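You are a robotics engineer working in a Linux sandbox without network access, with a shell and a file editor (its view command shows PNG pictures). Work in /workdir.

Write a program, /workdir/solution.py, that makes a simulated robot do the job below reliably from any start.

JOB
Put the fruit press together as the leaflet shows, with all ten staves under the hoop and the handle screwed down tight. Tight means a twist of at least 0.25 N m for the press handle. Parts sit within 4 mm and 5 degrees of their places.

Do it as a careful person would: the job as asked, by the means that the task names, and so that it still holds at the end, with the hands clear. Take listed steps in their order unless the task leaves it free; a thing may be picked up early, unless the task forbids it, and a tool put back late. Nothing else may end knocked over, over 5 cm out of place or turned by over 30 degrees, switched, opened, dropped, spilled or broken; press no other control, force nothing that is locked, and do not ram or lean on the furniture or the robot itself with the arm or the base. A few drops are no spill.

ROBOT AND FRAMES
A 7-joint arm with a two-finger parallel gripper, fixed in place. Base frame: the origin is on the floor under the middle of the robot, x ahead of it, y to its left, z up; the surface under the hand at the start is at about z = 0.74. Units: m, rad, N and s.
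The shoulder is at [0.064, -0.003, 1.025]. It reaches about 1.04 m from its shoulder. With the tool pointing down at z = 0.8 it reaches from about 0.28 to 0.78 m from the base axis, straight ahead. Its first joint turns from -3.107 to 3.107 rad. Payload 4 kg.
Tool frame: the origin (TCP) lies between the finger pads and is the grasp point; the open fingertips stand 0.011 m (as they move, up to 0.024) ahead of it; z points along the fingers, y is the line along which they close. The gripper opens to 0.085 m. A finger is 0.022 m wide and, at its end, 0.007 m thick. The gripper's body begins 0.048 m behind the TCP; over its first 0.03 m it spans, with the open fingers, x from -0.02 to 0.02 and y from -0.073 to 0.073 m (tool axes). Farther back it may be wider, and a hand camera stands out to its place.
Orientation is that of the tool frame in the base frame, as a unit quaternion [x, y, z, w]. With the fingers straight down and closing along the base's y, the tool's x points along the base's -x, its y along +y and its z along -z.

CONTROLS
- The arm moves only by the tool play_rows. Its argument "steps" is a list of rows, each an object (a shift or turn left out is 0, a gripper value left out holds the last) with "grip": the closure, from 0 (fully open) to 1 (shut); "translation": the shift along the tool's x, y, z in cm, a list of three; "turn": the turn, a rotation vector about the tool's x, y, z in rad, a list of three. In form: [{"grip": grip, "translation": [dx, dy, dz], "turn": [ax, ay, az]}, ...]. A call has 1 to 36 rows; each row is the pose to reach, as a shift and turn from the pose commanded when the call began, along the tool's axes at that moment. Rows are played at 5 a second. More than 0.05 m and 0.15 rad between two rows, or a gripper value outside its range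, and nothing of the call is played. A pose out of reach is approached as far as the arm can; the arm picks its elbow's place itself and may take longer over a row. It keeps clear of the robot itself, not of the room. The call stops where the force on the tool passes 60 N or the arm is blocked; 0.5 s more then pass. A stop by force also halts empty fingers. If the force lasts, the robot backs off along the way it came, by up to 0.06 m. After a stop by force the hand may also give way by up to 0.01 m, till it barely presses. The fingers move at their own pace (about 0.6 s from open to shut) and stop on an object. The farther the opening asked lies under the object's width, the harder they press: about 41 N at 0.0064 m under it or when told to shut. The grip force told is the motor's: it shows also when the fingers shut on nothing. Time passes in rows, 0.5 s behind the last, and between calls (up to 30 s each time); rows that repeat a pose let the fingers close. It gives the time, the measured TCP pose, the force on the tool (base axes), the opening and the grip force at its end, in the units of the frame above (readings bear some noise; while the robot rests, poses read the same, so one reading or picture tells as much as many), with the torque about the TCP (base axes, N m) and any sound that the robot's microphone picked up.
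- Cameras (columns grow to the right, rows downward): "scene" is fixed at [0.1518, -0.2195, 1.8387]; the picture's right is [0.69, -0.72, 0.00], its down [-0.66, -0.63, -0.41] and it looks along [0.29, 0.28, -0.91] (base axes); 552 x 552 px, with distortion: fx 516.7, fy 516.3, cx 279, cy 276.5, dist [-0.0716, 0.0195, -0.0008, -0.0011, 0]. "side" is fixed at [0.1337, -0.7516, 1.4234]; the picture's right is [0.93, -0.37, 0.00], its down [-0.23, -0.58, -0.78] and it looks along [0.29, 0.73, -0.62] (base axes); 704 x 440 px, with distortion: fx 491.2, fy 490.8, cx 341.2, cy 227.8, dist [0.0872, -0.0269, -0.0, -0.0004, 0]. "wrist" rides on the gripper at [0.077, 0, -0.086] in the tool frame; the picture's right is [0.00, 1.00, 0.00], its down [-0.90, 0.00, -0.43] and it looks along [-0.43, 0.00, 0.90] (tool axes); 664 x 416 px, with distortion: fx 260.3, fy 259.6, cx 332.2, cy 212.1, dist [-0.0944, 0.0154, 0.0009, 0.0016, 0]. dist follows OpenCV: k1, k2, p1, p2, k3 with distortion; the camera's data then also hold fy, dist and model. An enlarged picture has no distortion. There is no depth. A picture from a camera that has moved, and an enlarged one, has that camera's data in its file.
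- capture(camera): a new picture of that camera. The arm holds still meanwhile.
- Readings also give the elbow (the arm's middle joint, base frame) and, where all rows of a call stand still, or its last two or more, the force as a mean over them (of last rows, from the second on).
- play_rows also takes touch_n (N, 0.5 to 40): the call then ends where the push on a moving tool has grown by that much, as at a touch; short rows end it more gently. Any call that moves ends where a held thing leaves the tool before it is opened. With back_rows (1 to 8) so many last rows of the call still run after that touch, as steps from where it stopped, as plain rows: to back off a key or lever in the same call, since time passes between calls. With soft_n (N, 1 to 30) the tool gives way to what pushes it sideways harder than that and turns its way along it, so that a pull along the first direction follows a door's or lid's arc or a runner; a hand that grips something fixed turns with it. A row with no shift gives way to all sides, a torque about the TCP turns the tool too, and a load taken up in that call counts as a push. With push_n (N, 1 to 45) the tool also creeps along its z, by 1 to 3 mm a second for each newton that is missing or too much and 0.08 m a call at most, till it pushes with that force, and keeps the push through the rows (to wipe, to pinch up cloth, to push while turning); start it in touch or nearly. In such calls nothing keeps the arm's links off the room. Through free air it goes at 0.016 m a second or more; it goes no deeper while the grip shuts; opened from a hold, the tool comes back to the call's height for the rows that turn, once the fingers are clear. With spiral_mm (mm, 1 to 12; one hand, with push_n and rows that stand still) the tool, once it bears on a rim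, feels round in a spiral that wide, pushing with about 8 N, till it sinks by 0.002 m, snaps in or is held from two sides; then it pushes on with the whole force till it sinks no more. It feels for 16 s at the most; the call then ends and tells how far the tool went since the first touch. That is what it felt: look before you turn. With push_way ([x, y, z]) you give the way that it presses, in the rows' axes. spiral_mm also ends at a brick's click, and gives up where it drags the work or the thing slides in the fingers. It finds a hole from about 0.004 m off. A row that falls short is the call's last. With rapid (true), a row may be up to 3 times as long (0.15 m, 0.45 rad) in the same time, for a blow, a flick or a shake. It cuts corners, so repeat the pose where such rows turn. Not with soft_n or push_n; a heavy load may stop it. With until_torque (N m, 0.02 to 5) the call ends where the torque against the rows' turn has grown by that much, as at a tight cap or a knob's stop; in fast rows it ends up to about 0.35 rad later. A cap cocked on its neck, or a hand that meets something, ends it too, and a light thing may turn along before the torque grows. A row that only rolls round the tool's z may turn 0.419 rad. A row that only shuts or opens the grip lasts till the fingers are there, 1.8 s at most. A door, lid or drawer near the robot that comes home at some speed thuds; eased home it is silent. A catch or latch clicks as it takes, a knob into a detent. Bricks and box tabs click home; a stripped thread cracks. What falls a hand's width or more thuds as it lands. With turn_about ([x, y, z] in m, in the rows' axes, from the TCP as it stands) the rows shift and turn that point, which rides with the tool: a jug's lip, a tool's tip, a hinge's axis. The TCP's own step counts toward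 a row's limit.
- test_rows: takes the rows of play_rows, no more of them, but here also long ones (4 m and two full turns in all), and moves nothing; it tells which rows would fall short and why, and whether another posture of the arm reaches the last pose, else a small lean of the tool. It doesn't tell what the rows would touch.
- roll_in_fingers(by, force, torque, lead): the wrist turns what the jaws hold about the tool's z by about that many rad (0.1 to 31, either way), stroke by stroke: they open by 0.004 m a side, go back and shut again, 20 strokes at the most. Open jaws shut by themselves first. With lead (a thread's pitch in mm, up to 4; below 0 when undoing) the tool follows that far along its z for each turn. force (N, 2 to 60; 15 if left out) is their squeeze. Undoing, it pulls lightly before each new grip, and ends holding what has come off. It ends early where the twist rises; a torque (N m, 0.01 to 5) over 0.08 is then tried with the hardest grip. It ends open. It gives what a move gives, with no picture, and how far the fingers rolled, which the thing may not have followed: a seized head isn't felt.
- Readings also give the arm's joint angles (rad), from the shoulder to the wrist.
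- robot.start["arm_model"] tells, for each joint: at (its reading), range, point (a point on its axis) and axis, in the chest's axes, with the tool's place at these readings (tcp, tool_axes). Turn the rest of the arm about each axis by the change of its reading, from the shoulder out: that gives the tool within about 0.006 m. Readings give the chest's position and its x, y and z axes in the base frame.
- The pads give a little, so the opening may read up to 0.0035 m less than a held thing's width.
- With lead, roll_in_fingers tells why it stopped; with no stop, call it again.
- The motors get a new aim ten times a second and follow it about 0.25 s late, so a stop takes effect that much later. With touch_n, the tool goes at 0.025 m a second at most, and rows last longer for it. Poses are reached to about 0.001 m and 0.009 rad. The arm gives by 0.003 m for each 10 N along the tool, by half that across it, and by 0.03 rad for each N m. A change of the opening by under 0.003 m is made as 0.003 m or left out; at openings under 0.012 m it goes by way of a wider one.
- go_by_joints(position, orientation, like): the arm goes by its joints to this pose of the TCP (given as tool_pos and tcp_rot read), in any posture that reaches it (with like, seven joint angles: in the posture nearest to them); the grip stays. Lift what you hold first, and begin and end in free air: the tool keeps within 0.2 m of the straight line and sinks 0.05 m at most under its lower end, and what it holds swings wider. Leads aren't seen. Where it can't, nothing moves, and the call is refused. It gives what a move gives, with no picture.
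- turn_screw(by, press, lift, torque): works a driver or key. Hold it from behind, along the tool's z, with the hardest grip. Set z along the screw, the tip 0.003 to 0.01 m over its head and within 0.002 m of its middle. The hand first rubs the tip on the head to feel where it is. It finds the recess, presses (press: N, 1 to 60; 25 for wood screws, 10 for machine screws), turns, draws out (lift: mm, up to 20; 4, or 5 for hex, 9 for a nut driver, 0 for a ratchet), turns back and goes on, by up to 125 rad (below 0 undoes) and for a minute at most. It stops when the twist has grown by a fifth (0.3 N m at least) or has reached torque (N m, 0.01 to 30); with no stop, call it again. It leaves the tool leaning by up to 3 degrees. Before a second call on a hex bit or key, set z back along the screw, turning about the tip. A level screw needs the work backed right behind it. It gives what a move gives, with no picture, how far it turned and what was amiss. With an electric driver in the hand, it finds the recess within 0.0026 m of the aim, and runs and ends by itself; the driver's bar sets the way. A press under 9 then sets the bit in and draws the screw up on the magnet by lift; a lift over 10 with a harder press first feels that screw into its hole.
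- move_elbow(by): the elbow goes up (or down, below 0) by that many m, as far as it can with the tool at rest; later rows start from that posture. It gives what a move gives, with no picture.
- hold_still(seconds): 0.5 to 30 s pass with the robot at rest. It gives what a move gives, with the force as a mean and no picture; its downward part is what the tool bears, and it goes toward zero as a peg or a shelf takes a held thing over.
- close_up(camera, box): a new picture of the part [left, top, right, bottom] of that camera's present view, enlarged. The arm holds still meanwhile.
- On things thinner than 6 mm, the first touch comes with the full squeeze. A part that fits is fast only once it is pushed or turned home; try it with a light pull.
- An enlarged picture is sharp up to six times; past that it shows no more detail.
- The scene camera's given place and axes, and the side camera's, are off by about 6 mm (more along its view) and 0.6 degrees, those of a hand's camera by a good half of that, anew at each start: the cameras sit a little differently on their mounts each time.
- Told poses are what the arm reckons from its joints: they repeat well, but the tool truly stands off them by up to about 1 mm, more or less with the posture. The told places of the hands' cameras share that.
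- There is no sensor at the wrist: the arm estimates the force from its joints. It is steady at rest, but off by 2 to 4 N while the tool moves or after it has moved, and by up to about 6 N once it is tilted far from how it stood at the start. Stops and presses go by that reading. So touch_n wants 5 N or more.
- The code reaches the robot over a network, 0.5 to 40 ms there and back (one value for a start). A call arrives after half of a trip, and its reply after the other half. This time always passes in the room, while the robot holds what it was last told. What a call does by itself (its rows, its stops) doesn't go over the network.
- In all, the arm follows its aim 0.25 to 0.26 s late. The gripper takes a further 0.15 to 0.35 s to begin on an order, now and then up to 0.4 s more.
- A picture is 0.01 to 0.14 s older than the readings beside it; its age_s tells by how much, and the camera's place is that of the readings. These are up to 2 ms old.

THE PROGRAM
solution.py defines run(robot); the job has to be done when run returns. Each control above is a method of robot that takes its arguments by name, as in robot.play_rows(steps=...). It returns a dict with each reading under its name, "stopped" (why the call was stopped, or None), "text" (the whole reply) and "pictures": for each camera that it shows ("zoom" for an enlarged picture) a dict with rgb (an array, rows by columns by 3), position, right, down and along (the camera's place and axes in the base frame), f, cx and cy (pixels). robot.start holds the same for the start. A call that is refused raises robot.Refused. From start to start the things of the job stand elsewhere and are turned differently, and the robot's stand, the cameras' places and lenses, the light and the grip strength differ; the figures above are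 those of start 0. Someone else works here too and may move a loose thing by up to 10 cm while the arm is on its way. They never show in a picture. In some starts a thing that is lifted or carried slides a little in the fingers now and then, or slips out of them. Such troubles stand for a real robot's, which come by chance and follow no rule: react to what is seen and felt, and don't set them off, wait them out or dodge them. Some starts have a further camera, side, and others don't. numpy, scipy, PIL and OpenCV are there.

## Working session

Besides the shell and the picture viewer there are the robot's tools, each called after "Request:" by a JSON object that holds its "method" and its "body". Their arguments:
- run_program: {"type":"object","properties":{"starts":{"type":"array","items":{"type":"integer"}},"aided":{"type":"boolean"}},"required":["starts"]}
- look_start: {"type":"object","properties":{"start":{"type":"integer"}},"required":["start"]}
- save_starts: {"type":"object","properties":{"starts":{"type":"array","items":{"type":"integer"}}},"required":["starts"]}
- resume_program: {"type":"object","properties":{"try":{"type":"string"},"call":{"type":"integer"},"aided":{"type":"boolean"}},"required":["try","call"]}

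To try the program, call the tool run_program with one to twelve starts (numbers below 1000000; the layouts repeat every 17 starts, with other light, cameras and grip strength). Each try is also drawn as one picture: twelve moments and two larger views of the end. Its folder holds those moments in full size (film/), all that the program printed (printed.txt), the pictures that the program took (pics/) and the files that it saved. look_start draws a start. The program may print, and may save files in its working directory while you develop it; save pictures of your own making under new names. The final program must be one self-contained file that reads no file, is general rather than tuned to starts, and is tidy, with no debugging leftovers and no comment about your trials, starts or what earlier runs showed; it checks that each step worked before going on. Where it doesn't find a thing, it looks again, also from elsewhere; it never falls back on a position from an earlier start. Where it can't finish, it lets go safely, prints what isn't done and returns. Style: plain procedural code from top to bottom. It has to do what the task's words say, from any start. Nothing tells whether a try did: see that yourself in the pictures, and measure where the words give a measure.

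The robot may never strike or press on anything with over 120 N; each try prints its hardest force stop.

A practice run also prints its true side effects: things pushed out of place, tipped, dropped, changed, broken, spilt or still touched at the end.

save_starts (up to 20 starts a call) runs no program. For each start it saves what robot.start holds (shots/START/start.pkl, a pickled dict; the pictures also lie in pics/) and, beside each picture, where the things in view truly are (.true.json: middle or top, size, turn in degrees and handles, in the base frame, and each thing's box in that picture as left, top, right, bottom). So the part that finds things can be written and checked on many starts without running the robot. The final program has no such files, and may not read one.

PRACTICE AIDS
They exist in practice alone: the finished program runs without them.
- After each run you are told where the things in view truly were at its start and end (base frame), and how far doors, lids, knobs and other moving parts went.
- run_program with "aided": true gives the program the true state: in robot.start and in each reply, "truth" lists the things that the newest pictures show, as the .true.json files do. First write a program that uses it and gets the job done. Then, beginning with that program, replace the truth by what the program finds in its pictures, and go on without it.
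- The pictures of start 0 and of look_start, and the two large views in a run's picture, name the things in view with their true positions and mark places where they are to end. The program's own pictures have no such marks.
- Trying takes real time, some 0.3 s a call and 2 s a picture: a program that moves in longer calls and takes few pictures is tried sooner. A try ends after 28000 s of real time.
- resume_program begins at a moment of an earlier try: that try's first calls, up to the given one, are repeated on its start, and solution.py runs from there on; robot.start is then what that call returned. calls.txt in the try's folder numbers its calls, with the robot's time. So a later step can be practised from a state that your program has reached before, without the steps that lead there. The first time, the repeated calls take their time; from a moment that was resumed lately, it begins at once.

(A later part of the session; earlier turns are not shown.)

```bash
cd /workdir/dev && cat src/30_shapes.py src/40_vision.py
```

```text
# ------------------------------------------------------------------ shapes
# A shape's origin is the middle of its underside. Its edges are rows of a point and a direction.

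def line(start, end, spacing=0.003):
    start, end = np.array(start), np.array(end)
    count = max(6, round(norm(end - start) / spacing))
    shares = (np.arange(count)[:, None] + 0.5) / count
    return np.c_[start + shares * (end - start), np.tile(unit(end - start), (count, 1))]


def outline(corners):
    return np.vstack([line(corners[k - 1], corners[k]) for k in range(len(corners))])


def rectangle(half_x, half_y, height, middle=0.0):
    return np.array([[middle + i * half_x, j * half_y, height] for i, j in ((1, 1), (1, -1), (-1, -1), (-1, 1))])


def circle(radius, height):
    angles = np.linspace(0, 2 * np.pi, int(20 + 900 * radius), endpoint=False)
    return np.array([np.r_[radius * heading(a) + height * UP, heading(a + np.pi / 2)] for a in angles])


def make_shape(name, tint, face, rings=(), boxes=(), edges=(), period=0.0, bevel=0.001, countersink=0.0):
    """Rings are (bore, radius, bottom, top), boxes (half x, half y, bottom, top).

    The face is the height at which the shape shows best from above, and the
    period is the turn after which it looks the same again (0 if it is round).
    """
    edges, hull = list(edges), []
    for k, (_, radius, bottom, top) in enumerate(rings):
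        edges += [circle(radius, bottom if k else bevel), circle(radius, top - bevel)]
        hull += [circle(radius, height) for height in np.arange(top, bottom, -0.008)]
    height = max(solid[3] for solid in (*rings, *boxes))
    if rings and rings[-1][0]:
        edges += [circle(rings[-1][0] + countersink, height), circle(rings[0][0], countersink)]
    hull = np.vstack(edges + hull)[:, :3]
    return SimpleNamespace(name=name, tint=tint, face=face, rings=rings, boxes=boxes, edges=np.vstack(edges),
                           hull=hull, period=period, bevel=bevel, height=height, radius=norm(hull[:, :2]).max())


def inside(shape, points):
    x, y, z = np.moveaxis(points, -1, 0)
    off_axis, within = np.hypot(x, y), np.zeros(x.shape, bool)
    for bore, radius, bottom, top in shape.rings:
        within |= (off_axis >= bore) & (off_axis < radius) & (z > max(bottom, shape.bevel)) & (z < top - shape.bevel)
    for half_x, half_y, bottom, top in shape.boxes:
        within |= (abs(x) < half_x) & (abs(y) < half_y) & (z > bottom) & (z < top)
    return within


def stave_shape():
    foot, ankle = rectangle(0.004, 0.014, 0.0), rectangle(0.006, 0.016, 0.003)
    neck, top = rectangle(0.006, 0.016, 0.092), rectangle(0.004, 0.014, 0.095)
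    edges = [outline(corners) for corners in (foot, ankle, neck, top)]
    edges += [line(low, high, 0.005) for low, high in zip(ankle, neck)]
    return make_shape("stave", WOOD, 0.093, edges=edges, period=np.pi,
                      boxes=[(0.006, 0.016, 0.003, 0.092), (0.004, 0.014, 0.0, 0.095)])


def pan_shape():
    edges = [circle(0.0959, 0.064), circle(0.0912, 0.064)]
    for k in range(10):
        pocket = rectangle(0.0064, 0.0164, PAN_FLOOR, POCKET_RADIUS)
        edges.append(outline(pocket @ turn(UP * k * np.pi / 5).T))
    return make_shape("pan", GREEN, 0.0595, edges=edges, period=np.pi / 5,
                      rings=[(0.0, 0.006, PAN_FLOOR, SPINDLE_TOP)], boxes=[(0.042, 0.042, 0.03, PAN_FLOOR)])


def handle_shape():
    edges = [line([i * 0.02, j * 0.006, 0.013], [i * 0.05, j * 0.006, 0.013]) for i in (-1, 1) for j in (-1, 1)]
    return make_shape("handle", RED, 0.015, edges=edges, period=np.pi,
                      rings=[(0.0064, 0.016, 0.0, 0.026)], boxes=[(0.066, 0.004, 0.009, 0.017)])


PAN, STAVE, HANDLE = pan_shape(), stave_shape(), handle_shape()
PLATE = make_shape("drain plate", STEEL, 0.003, [(0.0067, 0.056, 0.0, 0.004), (0.0067, 0.015, 0.004, 0.018)])
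DISC = make_shape("pressing disc", WOOD, 0.013, [(0.0067, 0.056, 0.0, 0.014), (0.0067, 0.02, 0.014, 0.028)])
BLOCK = make_shape("block", WOOD, 0.023, [(0.0067, 0.026, 0.0, 0.024)], bevel=0.0015, countersink=0.0019)
HOOP = make_shape("hoop", BLACK, 0.018, [(0.075, 0.079, 0.0, 0.014), (0.065, 0.079, 0.014, 0.019)])
COLLAR = make_shape("collar", BRASS, 0.011, [(0.0066, 0.016, 0.0, 0.012)], countersink=0.0014)
PARTS = ((HOOP, 1), (DISC, 1), (PLATE, 1), (HANDLE, 1), (BLOCK, 2), (COLLAR, 1), (STAVE, 10))


def hand_boxes(opening):
    """The room that the hand takes, as the low and high corners of boxes in (x, |y|, z) of the tool."""
    half, tip = opening / 2, fingertip(opening)
    return np.array([[[-0.011, half, tip - 0.02], [0.011, half + 0.008, tip]],
                     [[-0.011, half, tip - 0.036], [0.011, half + 0.02, tip - 0.02]],
                     [[-0.02, half, tip - 0.06], [0.02, half + 0.034, tip - 0.036]],
                     [[-0.02, 0.0, -0.1], [0.02, 0.074, -PALM]],
                     [[-0.038, 0.0, -0.14], [0.038, 0.038, -0.082]],
                     [[-0.06, 0.0, -0.11], [0.0, 0.018, -0.075]],
                     [[0.065, 0.0, -0.14], [0.1, 0.022, -0.078]],
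                     [[-0.047, 0.0, -0.38], [0.047, 0.047, -0.13]],
                     [[0.0, 0.0, -0.165], [0.08, 0.047, -0.13]]])


def fingertip(opening):
    """How far the fingertips stand ahead of the TCP."""
    return np.sqrt(0.05715 ** 2 - (opening / 2 - 0.0052) ** 2) - 0.0323


def distance_to_boxes(boxes, points):
    """Points are in tool axes; the distance is negative inside a box."""
    folded = np.stack([points[..., 0], abs(points[..., 1]), points[..., 2]], -1)[..., None, :]
    beyond = np.maximum(boxes[:, 0] - folded, folded - boxes[:, 1])
    return (norm(np.maximum(beyond, 0)) + np.minimum(beyond.max(-1), 0)).min(-1)


def make_thing(shape, position, axes):
    return SimpleNamespace(shape=shape, position=np.array(position, float), axes=axes, placed=False)


def to_world(frame, points):
    return frame.position + points @ frame.axes.T


def to_local(frame, points):
    return (points - frame.position) @ frame.axes


def relative(frame, thing):
    return SimpleNamespace(position=to_local(frame, thing.position), axes=frame.axes.T @ thing.axes)


# ---------------------------------------------------------------- pictures

SIGHT_STEPS = np.r_[0.0008, 0.002, np.arange(0.004, 0.13, 0.004)]


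def make_view(picture):
    """A picture with its edges: their strength, and their direction as a doubled angle."""
    image = cv2.GaussianBlur(np.sqrt(picture["rgb"].astype(np.float32) + 4), (0, 0), 0.8)
    slopes = doubled_slopes(image)
    return SimpleNamespace(
        rgb=picture["rgb"], image=image, slopes=slopes, grain=np.sqrt(np.median(norm(slopes))) + 0.01,
        told=np.array(picture["position"]), focal=picture["f"], centre=np.array([picture["cx"], picture["cy"]]),
        told_axes=np.column_stack([picture["right"], picture["down"], picture["along"]]),
        hand=SimpleNamespace(position=state.position, axes=state.axes), opening=state.opening)


def look(box):
    return make_view(state.robot.close_up(camera="wrist", box=[int(side) for side in box])["pictures"]["zoom"])


def look_at(thing, margin=0.012):
    """An enlarged picture that holds a thing and a margin round it."""
    local = to_local(state.lens, to_local(state, to_world(thing, thing.shape.edges[:, :3])))
    slopes = local[:, :2] / np.maximum(local[:, 2:], 0.01)
    pixels = state.lens.centre + state.lens.focal * slopes / (1 + 0.09 * norm(slopes)[:, None] ** 2)
    pixels = np.clip(pixels, 0, state.lens.size)
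    extent = np.ptp(pixels, axis=0) + 2 * margin * state.lens.focal / np.median(local[:, 2])
    size = state.lens.size * np.clip((extent / state.lens.size).max(), 0.25, 1.0)
    corner = np.clip((pixels.min(0) + pixels.max(0) - size) / 2, 0, state.lens.size - size)
    return look([*corner, *(corner + size)])


def doubled_slopes(image):
    dx, dy = (cv2.Sobel(image, cv2.CV_32F, k, 1 - k, scale=1 / 8) for k in (1, 0))
    return np.dstack([(dx * dx - dy * dy).sum(2), (2 * dx * dy).sum(2)])


def camera_of(view):
    """The true place and axes of the camera, with the error of its mount taken out."""
    return SimpleNamespace(position=view.told + view.told_axes @ state.mount[:3],
                           axes=view.told_axes @ turn(state.mount[3:]))


def project(view, points):
    local = to_local(camera_of(view), points)
    return (view.centre + view.focal * local[..., :2] / np.maximum(local[..., 2:], 1e-3)).astype(np.float32)


def in_picture(view, pixels):
    return ((pixels > 2) & (pixels < np.array(view.rgb.shape[1::-1]) - 3)).all(-1)


def visible_edges(view, thing):
    """The points and directions of a thing's edges that nothing known hides from the camera."""
    eye = camera_of(view).position
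    edges, local_eye = [thing.shape.edges], to_local(thing, eye)
    for _, radius, bottom, top in thing.shape.rings:
        if norm(local_eye[:2]) > radius and top - bottom > 0.008:
            for side in (-1, 1):
                flank = radius * heading(bearing(local_eye) + side * np.arccos(radius / norm(local_eye[:2])))
                edges.append(line(flank + bottom * UP, flank + top * UP))
    edges = np.vstack(edges)
    points, ways = to_world(thing, edges[:, :3]), edges[:, 3:] @ thing.axes.T
    sight = points[:, None] + unit(eye - points)[:, None] * SIGHT_STEPS[:, None]
    hidden = inside(thing.shape, to_local(thing, sight)).any(1) | ~in_picture(view, project(view, points))
    for other in state.things:
        if other is not thing and norm(other.position - thing.position) < 0.22:
            hidden |= inside(other.shape, to_local(other, sight[:, 1:])).any(1)
    sight = points[:, None] + (eye - points)[:, None] * np.linspace(0.0, 0.8, 40)[:, None]
    hidden |= (distance_to_boxes(hand_boxes(view.opening)[:3], to_local(view.hand, sight)) < 0.001).any(1)
    return points[~hidden], ways[~hidden]


def find_edges(view, thing, reach):
    """Searches the picture across each visible edge point.

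    Gives the points, the directions across them, the offsets that were tried,
    a weight for each offset at which an edge lies, and the size of a pixel there.
    """
    points, ways = visible_edges(view, thing)
    if not len(points):
        return None
    rays = points - camera_of(view).position
    across = unit(np.cross(rays, ways))
    offsets = np.linspace(-reach, reach, 2 * round(reach / 0.00012) + 1)
    pixels = project(view, points[:, None] + across[:, None] * offsets[:, None])
    angles = 2 * bearing((project(view, points + 0.002 * ways) - project(view, points)).T)
    slopes = cv2.remap(view.slopes, pixels, None, cv2.INTER_CUBIC)
    strength = np.sqrt(np.maximum(-slopes[..., 0] * np.cos(angles)[:, None]
                                  - slopes[..., 1] * np.sin(angles)[:, None], 0)) / view.grain
    peaks = (strength == maximum_filter1d(strength, 5)) & (strength > 2.0)
    peaks[:, [0, -1]] = False
    return points, across, offsets, peaks * strength / (strength + 5), np.median(norm(rays)) / view.focal


def twist_rows(points, across, pivot):
    """How far edge points go across their edges for a shift and turn in a pivot's axes."""
    return np.c_[across @ pivot.axes, np.cross(points - pivot.position, across) @ pivot.axes]


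def displace(thing, pivot, twist):
    rotation = turn(pivot.axes @ twist[3:])
    thing.position = pivot.position + pivot.axes @ twist[:3] + rotation @ (thing.position - pivot.position)
    thing.axes = rotation @ thing.axes


def search(views, thing, pivot, slack, tolerance):
    """Moves a thing to the best of many poses within the slack (three shifts, three turns)."""
    reach = min(max(slack[:3]) + max(slack[3:]) * 0.05, 0.02) + 2 * tolerance
    twists = np.random.default_rng(0).uniform(-1, 1, (3000, 6)) * slack
    twists[:1000] *= 0.35
    scores = np.zeros(len(twists))
    for found in filter(None, (find_edges(view, thing, reach) for view in views)):
        points, across, offsets, weights, _ = found
        nearness = np.zeros_like(weights)
        for shift in range(-int(tolerance / 0.00006), int(tolerance / 0.00006) + 1):
            fall = np.exp(-0.5 * (shift * 0.00012 / tolerance) ** 2)
            nearness = np.maximum(nearness, np.roll(np.pad(weights, ((0, 0), (0, 40))), shift, 1)[:, :-40] * fall)
        moves = twist_rows(points, across, pivot) @ twists.T
        columns = np.clip(np.rint((moves + reach) / (offsets[1] - offsets[0])), 0, len(offsets) - 1)
        scores += np.take_along_axis(nearness, columns.astype(int), 1).sum(0)
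    displace(thing, pivot, twists[np.argmax(scores)])


def refine(views, thing, pivot, slack, tolerances, mount_slack=0.0):
    """Draws a thing's edges onto those in the pictures; gives the share that meet one."""
    scale = np.r_[slack, np.array([1, 1, 1, 3, 3, 3]) * mount_slack]
    gone = np.zeros(12)
    for tolerance in tolerances:
        rows, misses, trusts, hits = [np.zeros((0, 12))], [[]], [[]], [[]]
        for view in views:
            found = find_edges(view, thing, 3 * tolerance + 0.001)
            if found:
                points, across, offsets, weights, pixel = found
                spread = max(tolerance, 0.7 * pixel)
                weights = weights * np.exp(-0.5 * (offsets / spread) ** 2)
                rows.append(np.c_[twist_rows(points, across, pivot), -twist_rows(points, across, camera_of(view))])
                misses.append(weights ** 2 @ offsets / ((weights ** 2).sum(1) + 1e-30))
                trusts.append(weights.max(1) / spread ** 2)
                hits.append((weights.max(1) > 0) & (abs(misses[-1]) < 1.5 * spread))
        rows, misses, trusts = np.vstack(rows) * scale, np.concatenate(misses), np.concatenate(trusts)
        step = np.linalg.solve(rows.T * trusts @ rows + np.eye(12), rows.T * trusts @ misses - gone)
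        gone += step
        displace(thing, pivot, (step * scale)[:6])
        state.mount = state.mount + (step * scale)[6:]
    return np.concatenate(hits).sum() / max(len(misses), 30)


def level_pivot(thing):
    return SimpleNamespace(position=thing.position.copy(), axes=np.eye(3))


def locate(views, thing, shift, spin):
    """Finds a thing that rests within so much shift and spin of where it was thought to be."""
    slack = np.array([shift, shift, 0, 0, 0, spin if thing.shape.period else 0])
    search(views, thing, level_pivot(thing), slack, max(0.0005, shift / 7))
    return refine(views, thing, level_pivot(thing), slack, [0.0008, 0.0005, 0.0004])
```

```bash
cd /workdir/dev && cat src/50_survey.py src/60_plan.py
```

```text
# ------------------------------------------------------------------ survey

CELL, MAP_CORNER, MAP_SIZE = 0.002, np.array([0.08, -0.75]), (520, 780)


def cell_points(rows, columns, height):
    return np.c_[MAP_CORNER + CELL * np.c_[columns, rows], np.full(len(rows), state.table + height)]


def flatten(view, height):
    """A picture laid onto a level plane at a height above the table, and the cells that it covers."""
    camera = camera_of(view)
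    lens = np.array([[view.focal, 0, view.centre[0]], [0, view.focal, view.centre[1]], [0, 0, 1]])
    corner = np.r_[MAP_CORNER, state.table + height] - camera.position
    warp = lens @ camera.axes.T @ np.column_stack([[CELL, 0, 0], [0, CELL, 0], corner])
    flat = cv2.warpPerspective(view.image, warp, MAP_SIZE, flags=cv2.INTER_LINEAR | cv2.WARP_INVERSE_MAP)
    rows, columns = np.ogrid[:MAP_SIZE[1], :MAP_SIZE[0]]
    ahead = warp[2, 0] * columns + warp[2, 1] * rows + warp[2, 2] > 0.05
    near = np.hypot(corner[0] + CELL * columns, corner[1] + CELL * rows) < -1.1 * corner[2]
    return flat, (cv2.erode(flat[..., 0], np.ones((5, 5))) > 1.9) & ahead & near


def table_colour(views):
    flats = [flatten(view, 0.0) for view in views]
    middle = norm(cell_points(*np.indices(MAP_SIZE[::-1]).reshape(2, -1), 0.0)[:, :2] - [0.6, 0.0]) < 0.35
    return np.median(np.vstack([flat[covered & middle.reshape(covered.shape)] for flat, covered in flats]), 0)


def has_tint(pixels, tint):
    red, green, blue = np.moveaxis(2 * np.log(np.maximum(pixels, 1) / state.white), -1, 0)
    colour = np.stack([red - green, green - blue, green], -1)
    return ((colour > tint[0]) & (colour < tint[1])).all(-1)


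def tinted(views, points, tint):
    """The share of the points' images that have a tint."""
    hits = []
    for view in views:
        pixels = project(view, points)
        columns, rows = pixels[in_picture(view, pixels)].astype(int).T
        hits += list(has_tint(view.image[rows, columns], tint))
    return np.mean(hits) if hits else 0.0


def focus(views, height, tint):
    """The colour and the edges that all views agree on at one height."""
    total, count = np.zeros(MAP_SIZE[::-1] + (3,), np.float32), np.zeros(MAP_SIZE[::-1], np.float32)
    for view in views:
        flat, covered = flatten(view, height)
        slopes = doubled_slopes(flat)[covered]
        slopes /= norm(slopes)[:, None] + (5 * view.grain) ** 2
        total[covered] += np.c_[has_tint(flat[covered], tint), slopes]
        count += covered
    return total / (count[..., None] + 0.5)


def template(shape, axes, height):
    """What a shape in this attitude, resting on the table, looks like at a height."""
    thing = make_thing(shape, -UP * min(0.0, (shape.edges[:, :3] @ axes[2]).min()), axes)
    points, ways = to_world(thing, shape.edges[:, :3]), shape.edges[:, 3:] @ axes.T
    half = int(abs(points[:, :2]).max() / CELL) + 8
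    kernel = np.zeros((2 * half + 1, 2 * half + 1, 3), np.float32)
    level = abs(points[:, 2] - height) < 0.0035
    columns, rows = (np.rint(points[level, :2] / CELL).astype(int) + half).T
    angles = 2 * bearing(ways[level].T)
    np.add.at(kernel, (rows, columns), -np.c_[0 * angles, np.cos(angles), np.sin(angles)] / len(angles))
    rows, columns = np.indices(kernel.shape[:2])
    grid = np.dstack([(columns - half) * CELL, (rows - half) * CELL, np.full(rows.shape, height - 0.001)])
    face = inside(shape, to_local(thing, grid))
    kernel[..., 0] = face / face.sum()
    return kernel, thing.position


def proposals(views, shape, attitude, height, count):
    """The likeliest places for a shape, best first."""
    plane = focus(views, height, shape.tint)
    yaws = np.arange(0, shape.period or 0.1, min(0.2, 0.005 / shape.radius) if shape.period else 1)
    scores = []
    for yaw in yaws:
        kernel, origin = template(shape, turn(UP * yaw) @ attitude, height)
        colour, *edges = (cv2.filter2D(plane[..., k], -1, kernel[..., k]) for k in range(3))
        scores.append(colour ** 2 * np.maximum(edges[0] + edges[1], 0))
    best = np.max(scores, 0)
    rows, columns = np.nonzero((best == cv2.dilate(best, np.ones((13, 13)))) & (best > 0.01))
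    order = np.argsort(-best[rows, columns])[:count]
    things = []
    for row, column, point in zip(rows[order], columns[order], cell_points(rows[order], columns[order], 0.0)):
        yaw = yaws[np.argmax([score[row, column] for score in scores])]
        things.append(make_thing(shape, point + origin, turn(UP * yaw) @ attitude))
    return things


def survey(shift=0.0):
    """Pictures of the whole table, from an inner and an outer arc."""
    side = 1 if state.position[1] > 0 else -1
    inner = [(side * azimuth + shift, 0.39, 0.0) for azimuth in (0.9, 0.3, -0.3, -0.9)]
    outer = [(side * azimuth + shift, 0.47, 0.5) for azimuth in (-0.75, -0.25, 0.25, 0.75)]
    views = []
    for azimuth, radius, pitch in inner + outer:
        position = np.r_[SHOULDER[:2], state.table + 0.41] + radius * heading(azimuth)
        travel(position, hand_axes(azimuth, pitch), FULL_OPENING)
        views += [look(np.tile(state.lens.size, 2) * box) for box in ([0, 0, 0.57, 0.57], [0.43, 0, 1, 0.57])]
    return views


def find_pan(views):
    """Finds the pan, and takes it as the gauge for the camera's mount and the table's height."""
    state.white = table_colour(views)
    for pan in proposals(views, PAN, np.eye(3), PAN.face, 1):
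        locate(views, pan, 0.005, 0.1)
        slack = np.array([0.004, 0.004, 0.004, 0, 0, 0.03])
        if refine(views, pan, level_pivot(pan), slack, np.geomspace(0.005, 0.0005, 16), 0.004) < 0.6:
            break
        close = []
        for swivel, pitch in ((-2.2, 0.0), (-1.2, 0.5), (-0.5, 0.0), (0.5, 0.5), (1.2, 0.0), (2.2, 0.2)):
            axes = hand_axes(bearing(pan.position - SHOULDER) + swivel, pitch)
            travel(pan.position + (SPINDLE_TOP + 0.07) * UP - (0.03 + 0.12 * pitch) * axes[:, 0] * [1, 1, 0], axes)
            close.append(look_at(pan))
        quality = refine(views + close, pan, level_pivot(pan), slack, np.geomspace(0.004, 0.0003, 14), 0.004)
        dbg('pan', pan.position, bearing(pan.axes[:, 0]), quality, state.mount * 1000)
        if quality > 0.6:
            pan.placed, state.pan, state.things, state.table = True, pan, [pan], pan.position[2]
            state.spout = max(bearing(pan.axes[:, 0]) + (np.arange(10) + 0.5) * np.pi / 5, key=lambda yaw: tinted(
                views, np.array([pan.position + r * heading(yaw) + 0.05 * UP for r in (0.11, 0.115, 0.12)]), GREEN))
            return
    raise Trouble("the pan is not to be seen")


def matched_points(views):
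    """Points in space at which features of two pictures meet."""
    sift, marks, points = cv2.SIFT_create(1200), [], [np.zeros((0, 3))]
    for view in views:
        spots, codes = sift.detectAndCompute(cv2.cvtColor(view.rgb, cv2.COLOR_RGB2GRAY), None)
        if len(spots) > 1:
            camera = camera_of(view)
            rays = np.c_[(cv2.KeyPoint_convert(spots) - view.centre) / view.focal, np.ones(len(spots))]
            marks.append((camera.position, unit(rays @ camera.axes.T), codes))
    for (eye, rays, codes), (other_eye, other_rays, other_codes) in combinations(marks, 2):
        for best, second in cv2.BFMatcher().knnMatch(codes, other_codes, 2):
            if best.distance < 0.75 * second.distance and norm(eye - other_eye) > 0.1:
                both = np.column_stack([rays[best.queryIdx], -other_rays[best.trainIdx]])
                lengths = np.linalg.lstsq(both, other_eye - eye, rcond=None)[0]
                if norm(eye + both @ lengths - other_eye) < 0.0015 and lengths.min() > 0.1:
                    points.append(eye + lengths[0] * both[:, 0])
    return np.vstack(points)


def find_leaflet(views):
    """Points all over the leaflet, which is the steep plane that holds most features."""
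    points = matched_points(views)
    points = points[(points[:, 2] > state.table + 0.01) & (norm(points - state.pan.position) > 0.15)]
    if len(points) < 20:
        return np.zeros((0, 3))
    first, second, third = points[np.random.default_rng(0).integers(len(points), size=(3, 2000))]
    normals = unit(np.cross(second - first, third - first))
    on_plane = abs(normals @ points.T - (normals * first).sum(1)[:, None]) < 0.005
    best = np.argmax(on_plane.sum(1) * (abs(normals[:, 2]) < 0.8) * (norm(normals) > 0.5))
    points, across = points[on_plane[best]], unit(np.cross(normals[best], UP))
    slope = np.cross(across, normals[best])
    middle = np.median(points, 0)
    low, high = np.percentile((points - middle) @ across, [2, 98])
    return np.array([middle + a * across + (state.table + z - middle[2]) / slope[2] * slope
                     for a in np.arange(low - 0.05, high + 0.05, 0.01) for z in np.arange(0, 0.32, 0.01)])


def find_parts(views):
    """Finds the parts that are not yet on the press, and what else stands in the hand's way."""
    state.things = [thing for thing in state.things if thing.placed]
    for shape, count in PARTS:
        found, count = [], count - sum(thing.shape is shape for thing in state.things)
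        for thing in proposals(views, shape, np.eye(3), shape.face, 2 * count + 6) if count else []:
            if not any(overlap(thing, other) for other in state.things):
                found.append((locate(views, thing, 0.003, 0.2), thing))
        dbg(shape.name, np.sort([quality for quality, _ in found])[::-1].round(2))
        for quality, thing in sorted(found, key=lambda pair: -pair[0]):
            if count and quality > 0.62 and not any(overlap(thing, other) for other in state.things):
                state.things.append(thing)
                count -= 1
    wooden = cell_points(*(2 * np.array(np.nonzero(focus(views, 0.02, WOOD)[::2, ::2, 0] > 0.7))), 0.024)
    for thing in state.things:
        wooden = wooden[cKDTree(to_world(thing, thing.shape.hull)[:, :2]).query(wooden[:, :2])[0] > 0.012]
        wooden = wooden[~inside(thing.shape, to_local(thing, wooden - 0.022 * UP))]
    state.clutter = np.vstack([wooden, find_leaflet(views)])


def overlap(thing, other):
    gap = cKDTree(to_world(other, other.shape.hull)[:, :2]).query(to_world(thing, thing.shape.hull)[:, :2])[0]
    return gap.min() < 0.001 or norm((thing.position - other.position)[:2]) < 0.4 * other.shape.radius


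# ---------------------------------------------------------------- planning

FINGER_ROOM = 0.011


def obstacles(point, without):
    points = np.vstack([state.clutter] + [to_world(thing, thing.shape.hull)
                                          for thing in state.things if thing is not without])
    return points[norm((points - point)[:, :2]) < 0.3]


def clearance(hand, opening, points):
    return distance_to_boxes(hand_boxes(opening), to_local(hand, points)).min(initial=1.0)


def hand_for(grip, pose):
    """Where the hand has to be so that a thing held in this grip has that pose."""
    axes = pose.axes @ grip.axes.T
    return SimpleNamespace(position=pose.position - axes @ grip.position, axes=axes)


def raised(pose, height):
    return SimpleNamespace(position=pose.position + height * UP, axes=pose.axes)


def holds(thing):
    """The ways to take a thing: (camera's yaw, middle of the top of the grip, width, depth)."""
    shape, top = thing.shape, thing.position + thing.shape.height * UP
    yaw, all_round = bearing(thing.axes[:, 0]), np.arange(24) * np.pi / 12
    if shape is STAVE:
        return [(yaw + k * np.pi / 2, top, 0.012 if k % 2 else 0.032, 0.016) for k in range(4)]
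    if shape is HANDLE:
        return [(yaw + k * np.pi, top, 0.032, 0.016) for k in range(2)]
    if shape is HOOP:
        return [(a, top + side * 0.072 * heading(a + np.pi / 2), 0.014, 0.009) for a in all_round for side in (-1, 1)]
    _, radius, bottom, _ = shape.rings[-1]
    return [(a, top, 2 * radius, min(shape.height - bottom - 0.0018, 0.016)) for a in all_round]


def grasps(thing):
    """The grasps that the arm can reach and that leave room for the hand, cheapest first."""
    points, found = obstacles(thing.position, thing), []
    for pitch in np.arange(-0.2, 0.75, 0.1):
        options = []
        for yaw, top, width, depth in holds(thing):
            axes = hand_axes(yaw, pitch)
            sunk = depth - (0.004 if thing.shape is HOOP else 0.011) * abs(np.sin(pitch))
            hand = SimpleNamespace(axes=axes, position=top - 0.25 * sunk * UP + axes[:, 2]
                                   * (0.75 * sunk / np.cos(pitch) - fingertip(width)))
            if reachable(hand.position, axes) and reachable(hand.position + 0.04 * UP, axes):
                room = clearance(hand, width + FINGER_ROOM, points)
                if room > 0.003:
                    cost = abs(pitch) + 60 * max(0.018 - room, 0) + 0.08 * abs(posture(hand.position, axes)[6])
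                    options.append(SimpleNamespace(grip=relative(hand, thing), width=width, cost=cost, axes=axes))
        found += sorted(options, key=lambda grasp: grasp.cost)[:4]
    return sorted(found, key=lambda grasp: grasp.cost)


def plan(thing, goals, widths=None):
    """The cheapest grasp and goal that go together, with the height from which the thing is let go."""
    best = None
    for grasp in grasps(thing):
        if widths and grasp.width not in widths:
            continue
        options = []
        for goal in goals:
            hand = hand_for(grasp.grip, goal)
            if all(reachable(hand.position + lift * UP, hand.axes) for lift in (0.0, goal.entry + 0.004)):
                spin = norm(turn_vector(hand.axes @ grasp.axes.T))
                options.append((grasp.cost + goal.cost + 0.05 * spin
                                + 0.08 * abs(posture(hand.position, hand.axes)[6]), hand, goal))
        for cost, hand, goal in sorted(options, key=lambda option: option[0])[:4]:
            points = obstacles(goal.position, thing)
            points = points[points[:, 2] > hand.position[2] - 0.045]
            for gap in np.arange(0, goal.most_gap + 1e-6, 0.002):
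                if best and cost + 30 * gap >= best.cost:
                    break
                if clearance(raised(hand, gap), grasp.width + 0.008, points) > goal.room:
                    best = SimpleNamespace(grasp=grasp, goal=goal, gap=gap, cost=cost + 30 * gap)
    return best


def make_goal(position, yaw, entry, most_gap=0.0, room=0.004, cost=0.0):
    """A place for a thing, which it enters from so high above; the hand may let go short of it by a gap."""
    return SimpleNamespace(position=position, axes=turn(UP * yaw), entry=entry,
                           most_gap=most_gap, room=room, cost=cost)


def goals_on_press(shape):
    placed = [thing for thing in state.things if thing.placed]
    if shape is STAVE:
        staves = [thing.position for thing in placed if thing.shape is STAVE]
        goals = []
        for k in range(2, 7) if len(staves) < 5 else range(7, 12):
            yaw = state.spout + (k + 0.5) * np.pi / 5
            pocket = state.pan.position + POCKET_RADIUS * heading(yaw) + (PAN_FLOOR - POCKET_DEPTH) * UP
            if all(norm(pocket - stave) > 0.02 for stave in staves):
                goals += [make_goal(pocket, yaw + flip, POCKET_DEPTH) for flip in (0, np.pi)]
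        return goals
    yaws = np.arange(24) * np.pi / 12
    if shape is HOOP:
        seat = state.pan.position + (PAN_FLOOR - POCKET_DEPTH + STAVE.height - 0.014) * UP
        return [make_goal(seat, yaw, 0.014, 0.01, 0.0005) for yaw in yaws]
    height = PAN_FLOOR + sum(thing.shape.height for thing in placed if thing.shape not in (PAN, STAVE, HOOP))
    return [make_goal(state.pan.position + height * UP, yaw, SPINDLE_TOP - height, 0.06, 0.006) for yaw in yaws]


def goals_on_table(thing):
    """Free spots near the robot, among those from which parts were taken."""
    goals = []
    for spot in state.vacated:
        points = obstacles(spot, thing)
        room = norm((points - spot)[:, :2]).min(initial=1.0) - thing.shape.radius
        cost = 20 * max(0.06 - room, 0) + 4 * abs(norm((spot - SHOULDER)[:2]) - 0.45)
        if room > 0.012:
            goals += [make_goal(spot, yaw, 0.0, cost=cost) for yaw in np.arange(12) * np.pi / 6]
    return sorted(goals, key=lambda goal: goal.cost)[:36]
```

```bash
cd /workdir/dev && cat src/70_act.py begin.py e6.py hook.py lib.py held.py d.sh
```

```text
# ---------------------------------------------------------------- handling

def go_to(hand, step=SLOW, **options):
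    return move((hand.position, hand.axes, step), **options)


def pick(thing, grasp):
    """Looks at a thing from close above, takes it, and lifts it clear."""
    opening, hover = grasp.width + FINGER_ROOM, raised(hand_for(grasp.grip, thing), 0.04)
    travel(hover.position, hover.axes, opening)
    before, view = thing.position.copy(), look_at(thing)
    dbg_state('pick', thing)
    quality = locate([view], thing, 0.005, 0.1)
    dbg('pick', thing.shape.name, before, (thing.position - before) * 1000, round(quality, 2))
    if quality < 0.5:
        raise Trouble(f"the {thing.shape.name} is not where it was seen")
    hand = hand_for(grasp.grip, thing)
    above = raised(hand, 0.025)
    if not move((above.position, above.axes, 0.005), (hand.position, hand.axes, 0.005), touch_n=8):
        raise Trouble(f"the fingers met something on the way to the {thing.shape.name}")
    set_opening(0.0)
    dbg('grip', state.opening, state.reply['grasp_force'], (state.position - hand.position) * 1000, state.reply['ft_force'])
    if not grasp.width - 0.005 < state.opening < grasp.width + 0.003:
        raise Trouble(f"the fingers did not close on the {thing.shape.name}")
    state.held, state.grip, state.width = thing, relative(state, thing), state.opening
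    state.vacated.append(np.r_[thing.position[:2], state.table])
    go_to(raised(state, 0.03), 0.006)


def measure_grip():
    """Sees how the held thing lies in the fingers."""
    thing = state.held
    if abs(state.opening - state.width) > 0.003:
        raise Trouble(f"the {thing.shape.name} has left the fingers")
    pivot = SimpleNamespace(position=to_world(state, [0, 0, fingertip(state.width) - 0.006] * np.ones(3)), axes=state.axes)
    view = look_at(thing)
    before = relative(pivot, thing)
    dbg_state('held', thing)
    slack = np.array([0.003, 0.001, 0.003, 0.02, 0.05, 0.02])
    search([view], thing, pivot, slack, 0.0007)
    quality = refine([view], thing, pivot, slack, [0.001, 0.0007, 0.0005, 0.0004, 0.0003])
    state.grip = relative(state, thing)
    dbg('held', (relative(pivot, thing).position - before.position) * 1000, turn_vector(relative(pivot, thing).axes @ before.axes.T), round(quality, 2))
    return quality


def sight_pan():
    """The shift that makes the pan's known place agree with what the camera sees from here."""
    pan, known = state.pan, state.pan.position.copy()
    quality = refine([look_at(pan)], pan, level_pivot(pan), np.array([0.001, 0.001, 0, 0, 0, 0]), [0.001, 0.0006, 0.0004])
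    shift, pan.position = pan.position - known, known
    dbg('panshift', shift * 1000, round(quality, 2))
    return shift if quality > 0.4 else np.zeros(3)


def put(goal, gap, on_press):
    """Brings the held thing over its place, lowers it in, and lets go."""
    thing = state.held
    clear = goal.entry + 0.005
    high = raised(hand_for(state.grip, goal), STAVE.height + 0.008 if thing.shape is STAVE else clear + 0.01)
    travel(high.position, high.axes)
    measure_grip()
    if not go_to(raised(hand_for(state.grip, goal), clear), 0.005, touch_n=8):
        raise Trouble(f"the {thing.shape.name} met something on its way down")
    goal = SimpleNamespace(position=goal.position + (sight_pan() if on_press else 0), axes=goal.axes, entry=goal.entry)
    measure_grip()
    hand = hand_for(state.grip, goal)
    dbg('over', (thing.position - goal.position) * 1000, turn_vector(thing.axes @ goal.axes.T))
    stations = [(raised(hand, clear).position, hand.axes, 0.002),
                (raised(hand, max(goal.entry - 0.005, gap)).position, hand.axes, 0.0015),
                (raised(hand, gap).position, hand.axes, 0.004)]
    went = move(*stations, touch_n=8)
    dbg('down', went, (thing.position - goal.position) * 1000, turn_vector(thing.axes @ goal.axes.T), state.reply['ft_force'], state.reply['text'][:0])
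    if thing.position[2] - goal.position[2] > gap + 0.003:
        note(state.robot.play_rows(steps=[{}], push_n=8, spiral_mm=4, push_way=(-state.axes[2]).tolist()))
        dbg('spiral', (thing.position - goal.position) * 1000, state.reply['text'])
    state.held = None
    set_opening(state.width + 0.009)
    thing.position, thing.axes, thing.placed = goal.position, goal.axes, on_press
    go_to(raised(state, 0.05))
    view, slack = look_at(thing), np.array([0.002, 0.002, 0.003, 0.02, 0.02, 0.02])
    dbg_state('after', thing)
    search([view], thing, level_pivot(thing), slack, 0.0007)
    quality = refine([view], thing, level_pivot(thing), slack, [0.001, 0.0007, 0.0005, 0.0004])
    dbg('after', (thing.position - goal.position) * 1000, turn_vector(thing.axes @ goal.axes.T), round(quality, 2))
    thing.position, thing.axes = goal.position, goal.axes


def fit_part(shape):
    """Takes a loose part of this shape to its place on the press."""
    loose = [thing for thing in state.things if thing.shape is shape and not thing.placed]
    if not loose:
        raise Trouble(f"no {shape.name} is to be seen")
    for _ in range(2):
        plans = [(plan(thing, goals_on_press(shape), [0.012] if shape is STAVE else None), thing) for thing in loose]
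        plans = [pair for pair in plans if pair[0]]
        if plans:
            best, thing = min(plans, key=lambda pair: pair[0].cost)
            dbg('plan', shape.name, round(best.cost, 2), 'pitch', round(np.arcsin(best.grasp.axes[2, 0]), 2), 'gap', best.gap)
            pick(thing, best.grasp)
            return put(best.goal, best.gap, True)
        plans = [(plan(thing, goals_on_table(thing)), thing) for thing in loose]
        plans = [pair for pair in plans if pair[0]]
        if plans:
            best, thing = min(plans, key=lambda pair: pair[0].cost)
            dbg('stage', shape.name, round(best.cost, 2), 'pitch', round(np.arcsin(best.grasp.axes[2, 0]), 2), best.goal.position)
            pick(thing, best.grasp)
            put(best.goal, best.gap, False)
    raise Trouble(f"the hand cannot get at the {shape.name}")


def begin(robot):
    state.robot, state.held, state.things, state.mount, state.table = robot, None, [], np.zeros(6), 0.74
    state.vacated = []
    note(robot.start)
    picture = robot.start["pictures"]["wrist"]
    state.lens = relative(state, SimpleNamespace(
        position=np.array(picture["position"]),
        axes=np.column_stack([picture["right"], picture["down"], picture["along"]])))
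    state.lens.focal, state.lens.centre = picture["f"], np.array([picture["cx"], picture["cy"]])
    state.lens.size = np.array(picture["rgb"].shape[1::-1])
def save_world():
    import pickle; pickle.dump(dict(things=[(t.shape.name,t.position,t.axes) for t in state.things],clutter=state.clutter,mount=state.mount,white=state.white,spout=state.spout),open('world.pkl','wb'))
def run(robot):
    begin(robot)
    views=survey()
    find_pan(views)
    find_parts(views)
    save_world()
    n=0
    for shape in [PLATE,DISC,BLOCK,BLOCK]+[STAVE]*10+[HOOP,COLLAR]:
        while True:
            try:
                fit_part(shape); break
            except Trouble as t:
                print('TROUBLE',len(_LOG),t,state.reply['stopped'],state.opening); dbg('TROUBLE',t,state.reply['text']); n+=1
                look([0,0,664,416])
                if state.held and abs(state.opening-state.width)<0.003: return
                state.held=None
                set_opening(max(state.opening,0.03)); rise(0.3)
                find_parts(survey())
                if n>2: return
    save_world()


# ---- development hook
import pickle as _pk, time as _tm
_run = run
_LOG = []
_F = open('dbg.txt', 'w')
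class _Spy:
    def __init__(s, r):
        s.r = r; s.start = r.start; s.Refused = r.Refused
    def __getattr__(s, n):
        f = getattr(s.r, n)
        def g(**k):
            r = f(**k)
            e = {a: b for a, b in r.items() if a != 'pictures'}
            e['pictures'] = {a: {x: y for x, y in b.items() if x != 'rgb'} for a, b in r.get('pictures', {}).items()}
            _LOG.append((n, k, e))
            if r.get('stopped'): print('  [call %d stopped: %s]' % (len(_LOG), r['stopped']), file=_F)
            return r
        return g
def dbg(*a):
    print('%3d %5.1f' % (len(_LOG), state.reply['t']), *a, flush=True, file=_F)
_ST = []
def dbg_state(tag, thing):
    _ST.append(dict(tag=tag, call=len(_LOG), things=[(t.shape.name, t.position.copy(), t.axes.copy(), t.placed) for t in state.things], index=[t is thing for t in state.things].index(True), mount=state.mount.copy(), white=state.white, clutter=None))
    _pk.dump(_ST, open('states.pkl', 'wb'))
def run(robot):
    np.set_printoptions(precision=4, suppress=True, linewidth=200)
    t = _tm.time(); c = _tm.process_time()
    try:
        _run(_Spy(robot))
    finally:
        _pk.dump(({a: b for a, b in robot.start.items() if a != 'pictures'}, _LOG), open('log.pkl', 'wb'))
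        print('real %.0f cpu %.0f' % (_tm.time() - t, _tm.process_time() - c))
import glob,pickle,json,os,time
for _f in sorted(glob.glob('/workdir/dev/src/*.py')): exec(compile(open(_f).read(),_f,'exec'))
np.set_printoptions(precision=4,suppress=True,linewidth=200)
def dbg(*a): print(*a)
TRUTH=pickle.load(open('/workdir/dev/truth.pkl','rb'))
def load_views(d,sel=None,fmin=0):
    """views of a run folder, by call number"""
    st,L=pickle.load(open(d+'/log.pkl','rb')); V={}
    for f,n in zip(sorted(glob.glob(d+'/pics/*zoom.png'),key=lambda f:int(os.path.basename(f).split('_')[0])),[i+1 for i,l in enumerate(L) if l[0]=='close_up']):
        if sel is not None and n not in sel: continue
        j=json.load(open(f[:-3]+'json'))
        if j['f']<fmin: continue
        j['rgb']=cv2.imread(f)[:,:,::-1]; note([l[2] for l in L[:n] if 'tool_pos' in l[2]][-1]); V[n]=make_view(j)
    return V
def survey_views(k): return list(load_views(glob.glob(f'/workdir/runs/00[78]_start{k}')[0],fmin=350).values())
def overlay(v,things,g=0.7,sc=1.0):
    im=(255*(v.rgb[:,:,::-1]/255.)**g).astype(np.uint8); im=cv2.resize(im,None,fx=sc,fy=sc,interpolation=cv2.INTER_CUBIC)
    for t in things:
        for u in (project(v,visible_edges(v,t)[0])+0.5)*sc-0.5: cv2.circle(im,(int(u[0]*16),int(u[1]*16)),14,(255,0,255),-1,cv2.LINE_AA,4)
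    return im
def tile(ims,cols,out='/tmp/a.png'):
    H=max(i.shape[0] for i in ims);W=max(i.shape[1] for i in ims); M=np.zeros((-(-len(ims)//cols)*H,cols*W,3),np.uint8)
    for k,i in enumerate(ims): M[k//cols*H:k//cols*H+i.shape[0],k%cols*W:k%cols*W+i.shape[1]]=i
    cv2.imwrite(out,M)
state.held=None; state.mount=np.zeros(6); state.table=0.74; state.things=[]
NAMES={'oak stave':STAVE,'drain plate':PLATE,'pressing disc':DISC,'pressure block':BLOCK,'basket hoop':HOOP,'thrust collar':COLLAR}
SHAPES={s.name:s for s in (PAN,STAVE,PLATE,DISC,BLOCK,HOOP,COLLAR,HANDLE)}
def load_world(d):
    W=pickle.load(open(d+'/world.pkl','rb')); state.mount=W['mount']; state.white=W['white']; state.clutter=W['clutter']
    state.things=[make_thing(SHAPES[n],p,a) for n,p,a in W['things']]; state.pan=state.things[0]; state.pan.placed=True; state.table=state.pan.position[2]
def dbg_state(*a): pass
def load_state(d,e):
    state.mount=e['mount']; state.white=e['white']; state.things=[make_thing(SHAPES[n],p,a) for n,p,a,_ in e['things']]
    for t,x in zip(state.things,e['things']): t.placed=x[3]
    state.pan=state.things[0]; state.table=state.pan.position[2]
    return load_views(d,[e['call']])[e['call']],state.things[e['index']]
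exec(open('/workdir/dev/lib.py').read())
import sys
def cases(dirs,names):
    for d in dirs:
        S=pickle.load(open(d+'/states.pkl','rb')); g=None
        for e in S:
            if e['tag']=='pick': g=None
            if e['tag']=='held' and e['things'][e['index']][0] in names:
                v,t=load_state(d,e); first=g is None
                if first:
                    g=relative(state,t); 
                    if t.shape is STAVE:
                        i=np.argmax(abs(g.axes[1,:2])); top=g.position+g.axes[:,2]*0.087
                        R=turn(swing(g.axes[:,i]*np.sign(g.axes[1,i]),np.array([0,1.,0]))); g.axes=R@g.axes; top[1]=0; g.position=top-g.axes[:,2]*0.087
                    elif t.shape is not HOOP: g.position[1]=0
                t.position=to_world(state,g.position); t.axes=state.axes@g.axes
                yield d,e,v,t,first
def tw(t,p0,a0,pivot):
    return np.r_[(t.position-p0)@pivot.axes*1000,turn_vector(t.axes@a0.T)@pivot.axes*1000]
#!/bin/bash
# d.sh dir from to
grep -E '^ *[0-9]+ +[0-9.]+ ' /workdir/runs/$1/dbg.txt | awk -v a=$2 -v b=$3 '$1>=a && $1<=b' | tr -s ' ' | cut -c1-150
```

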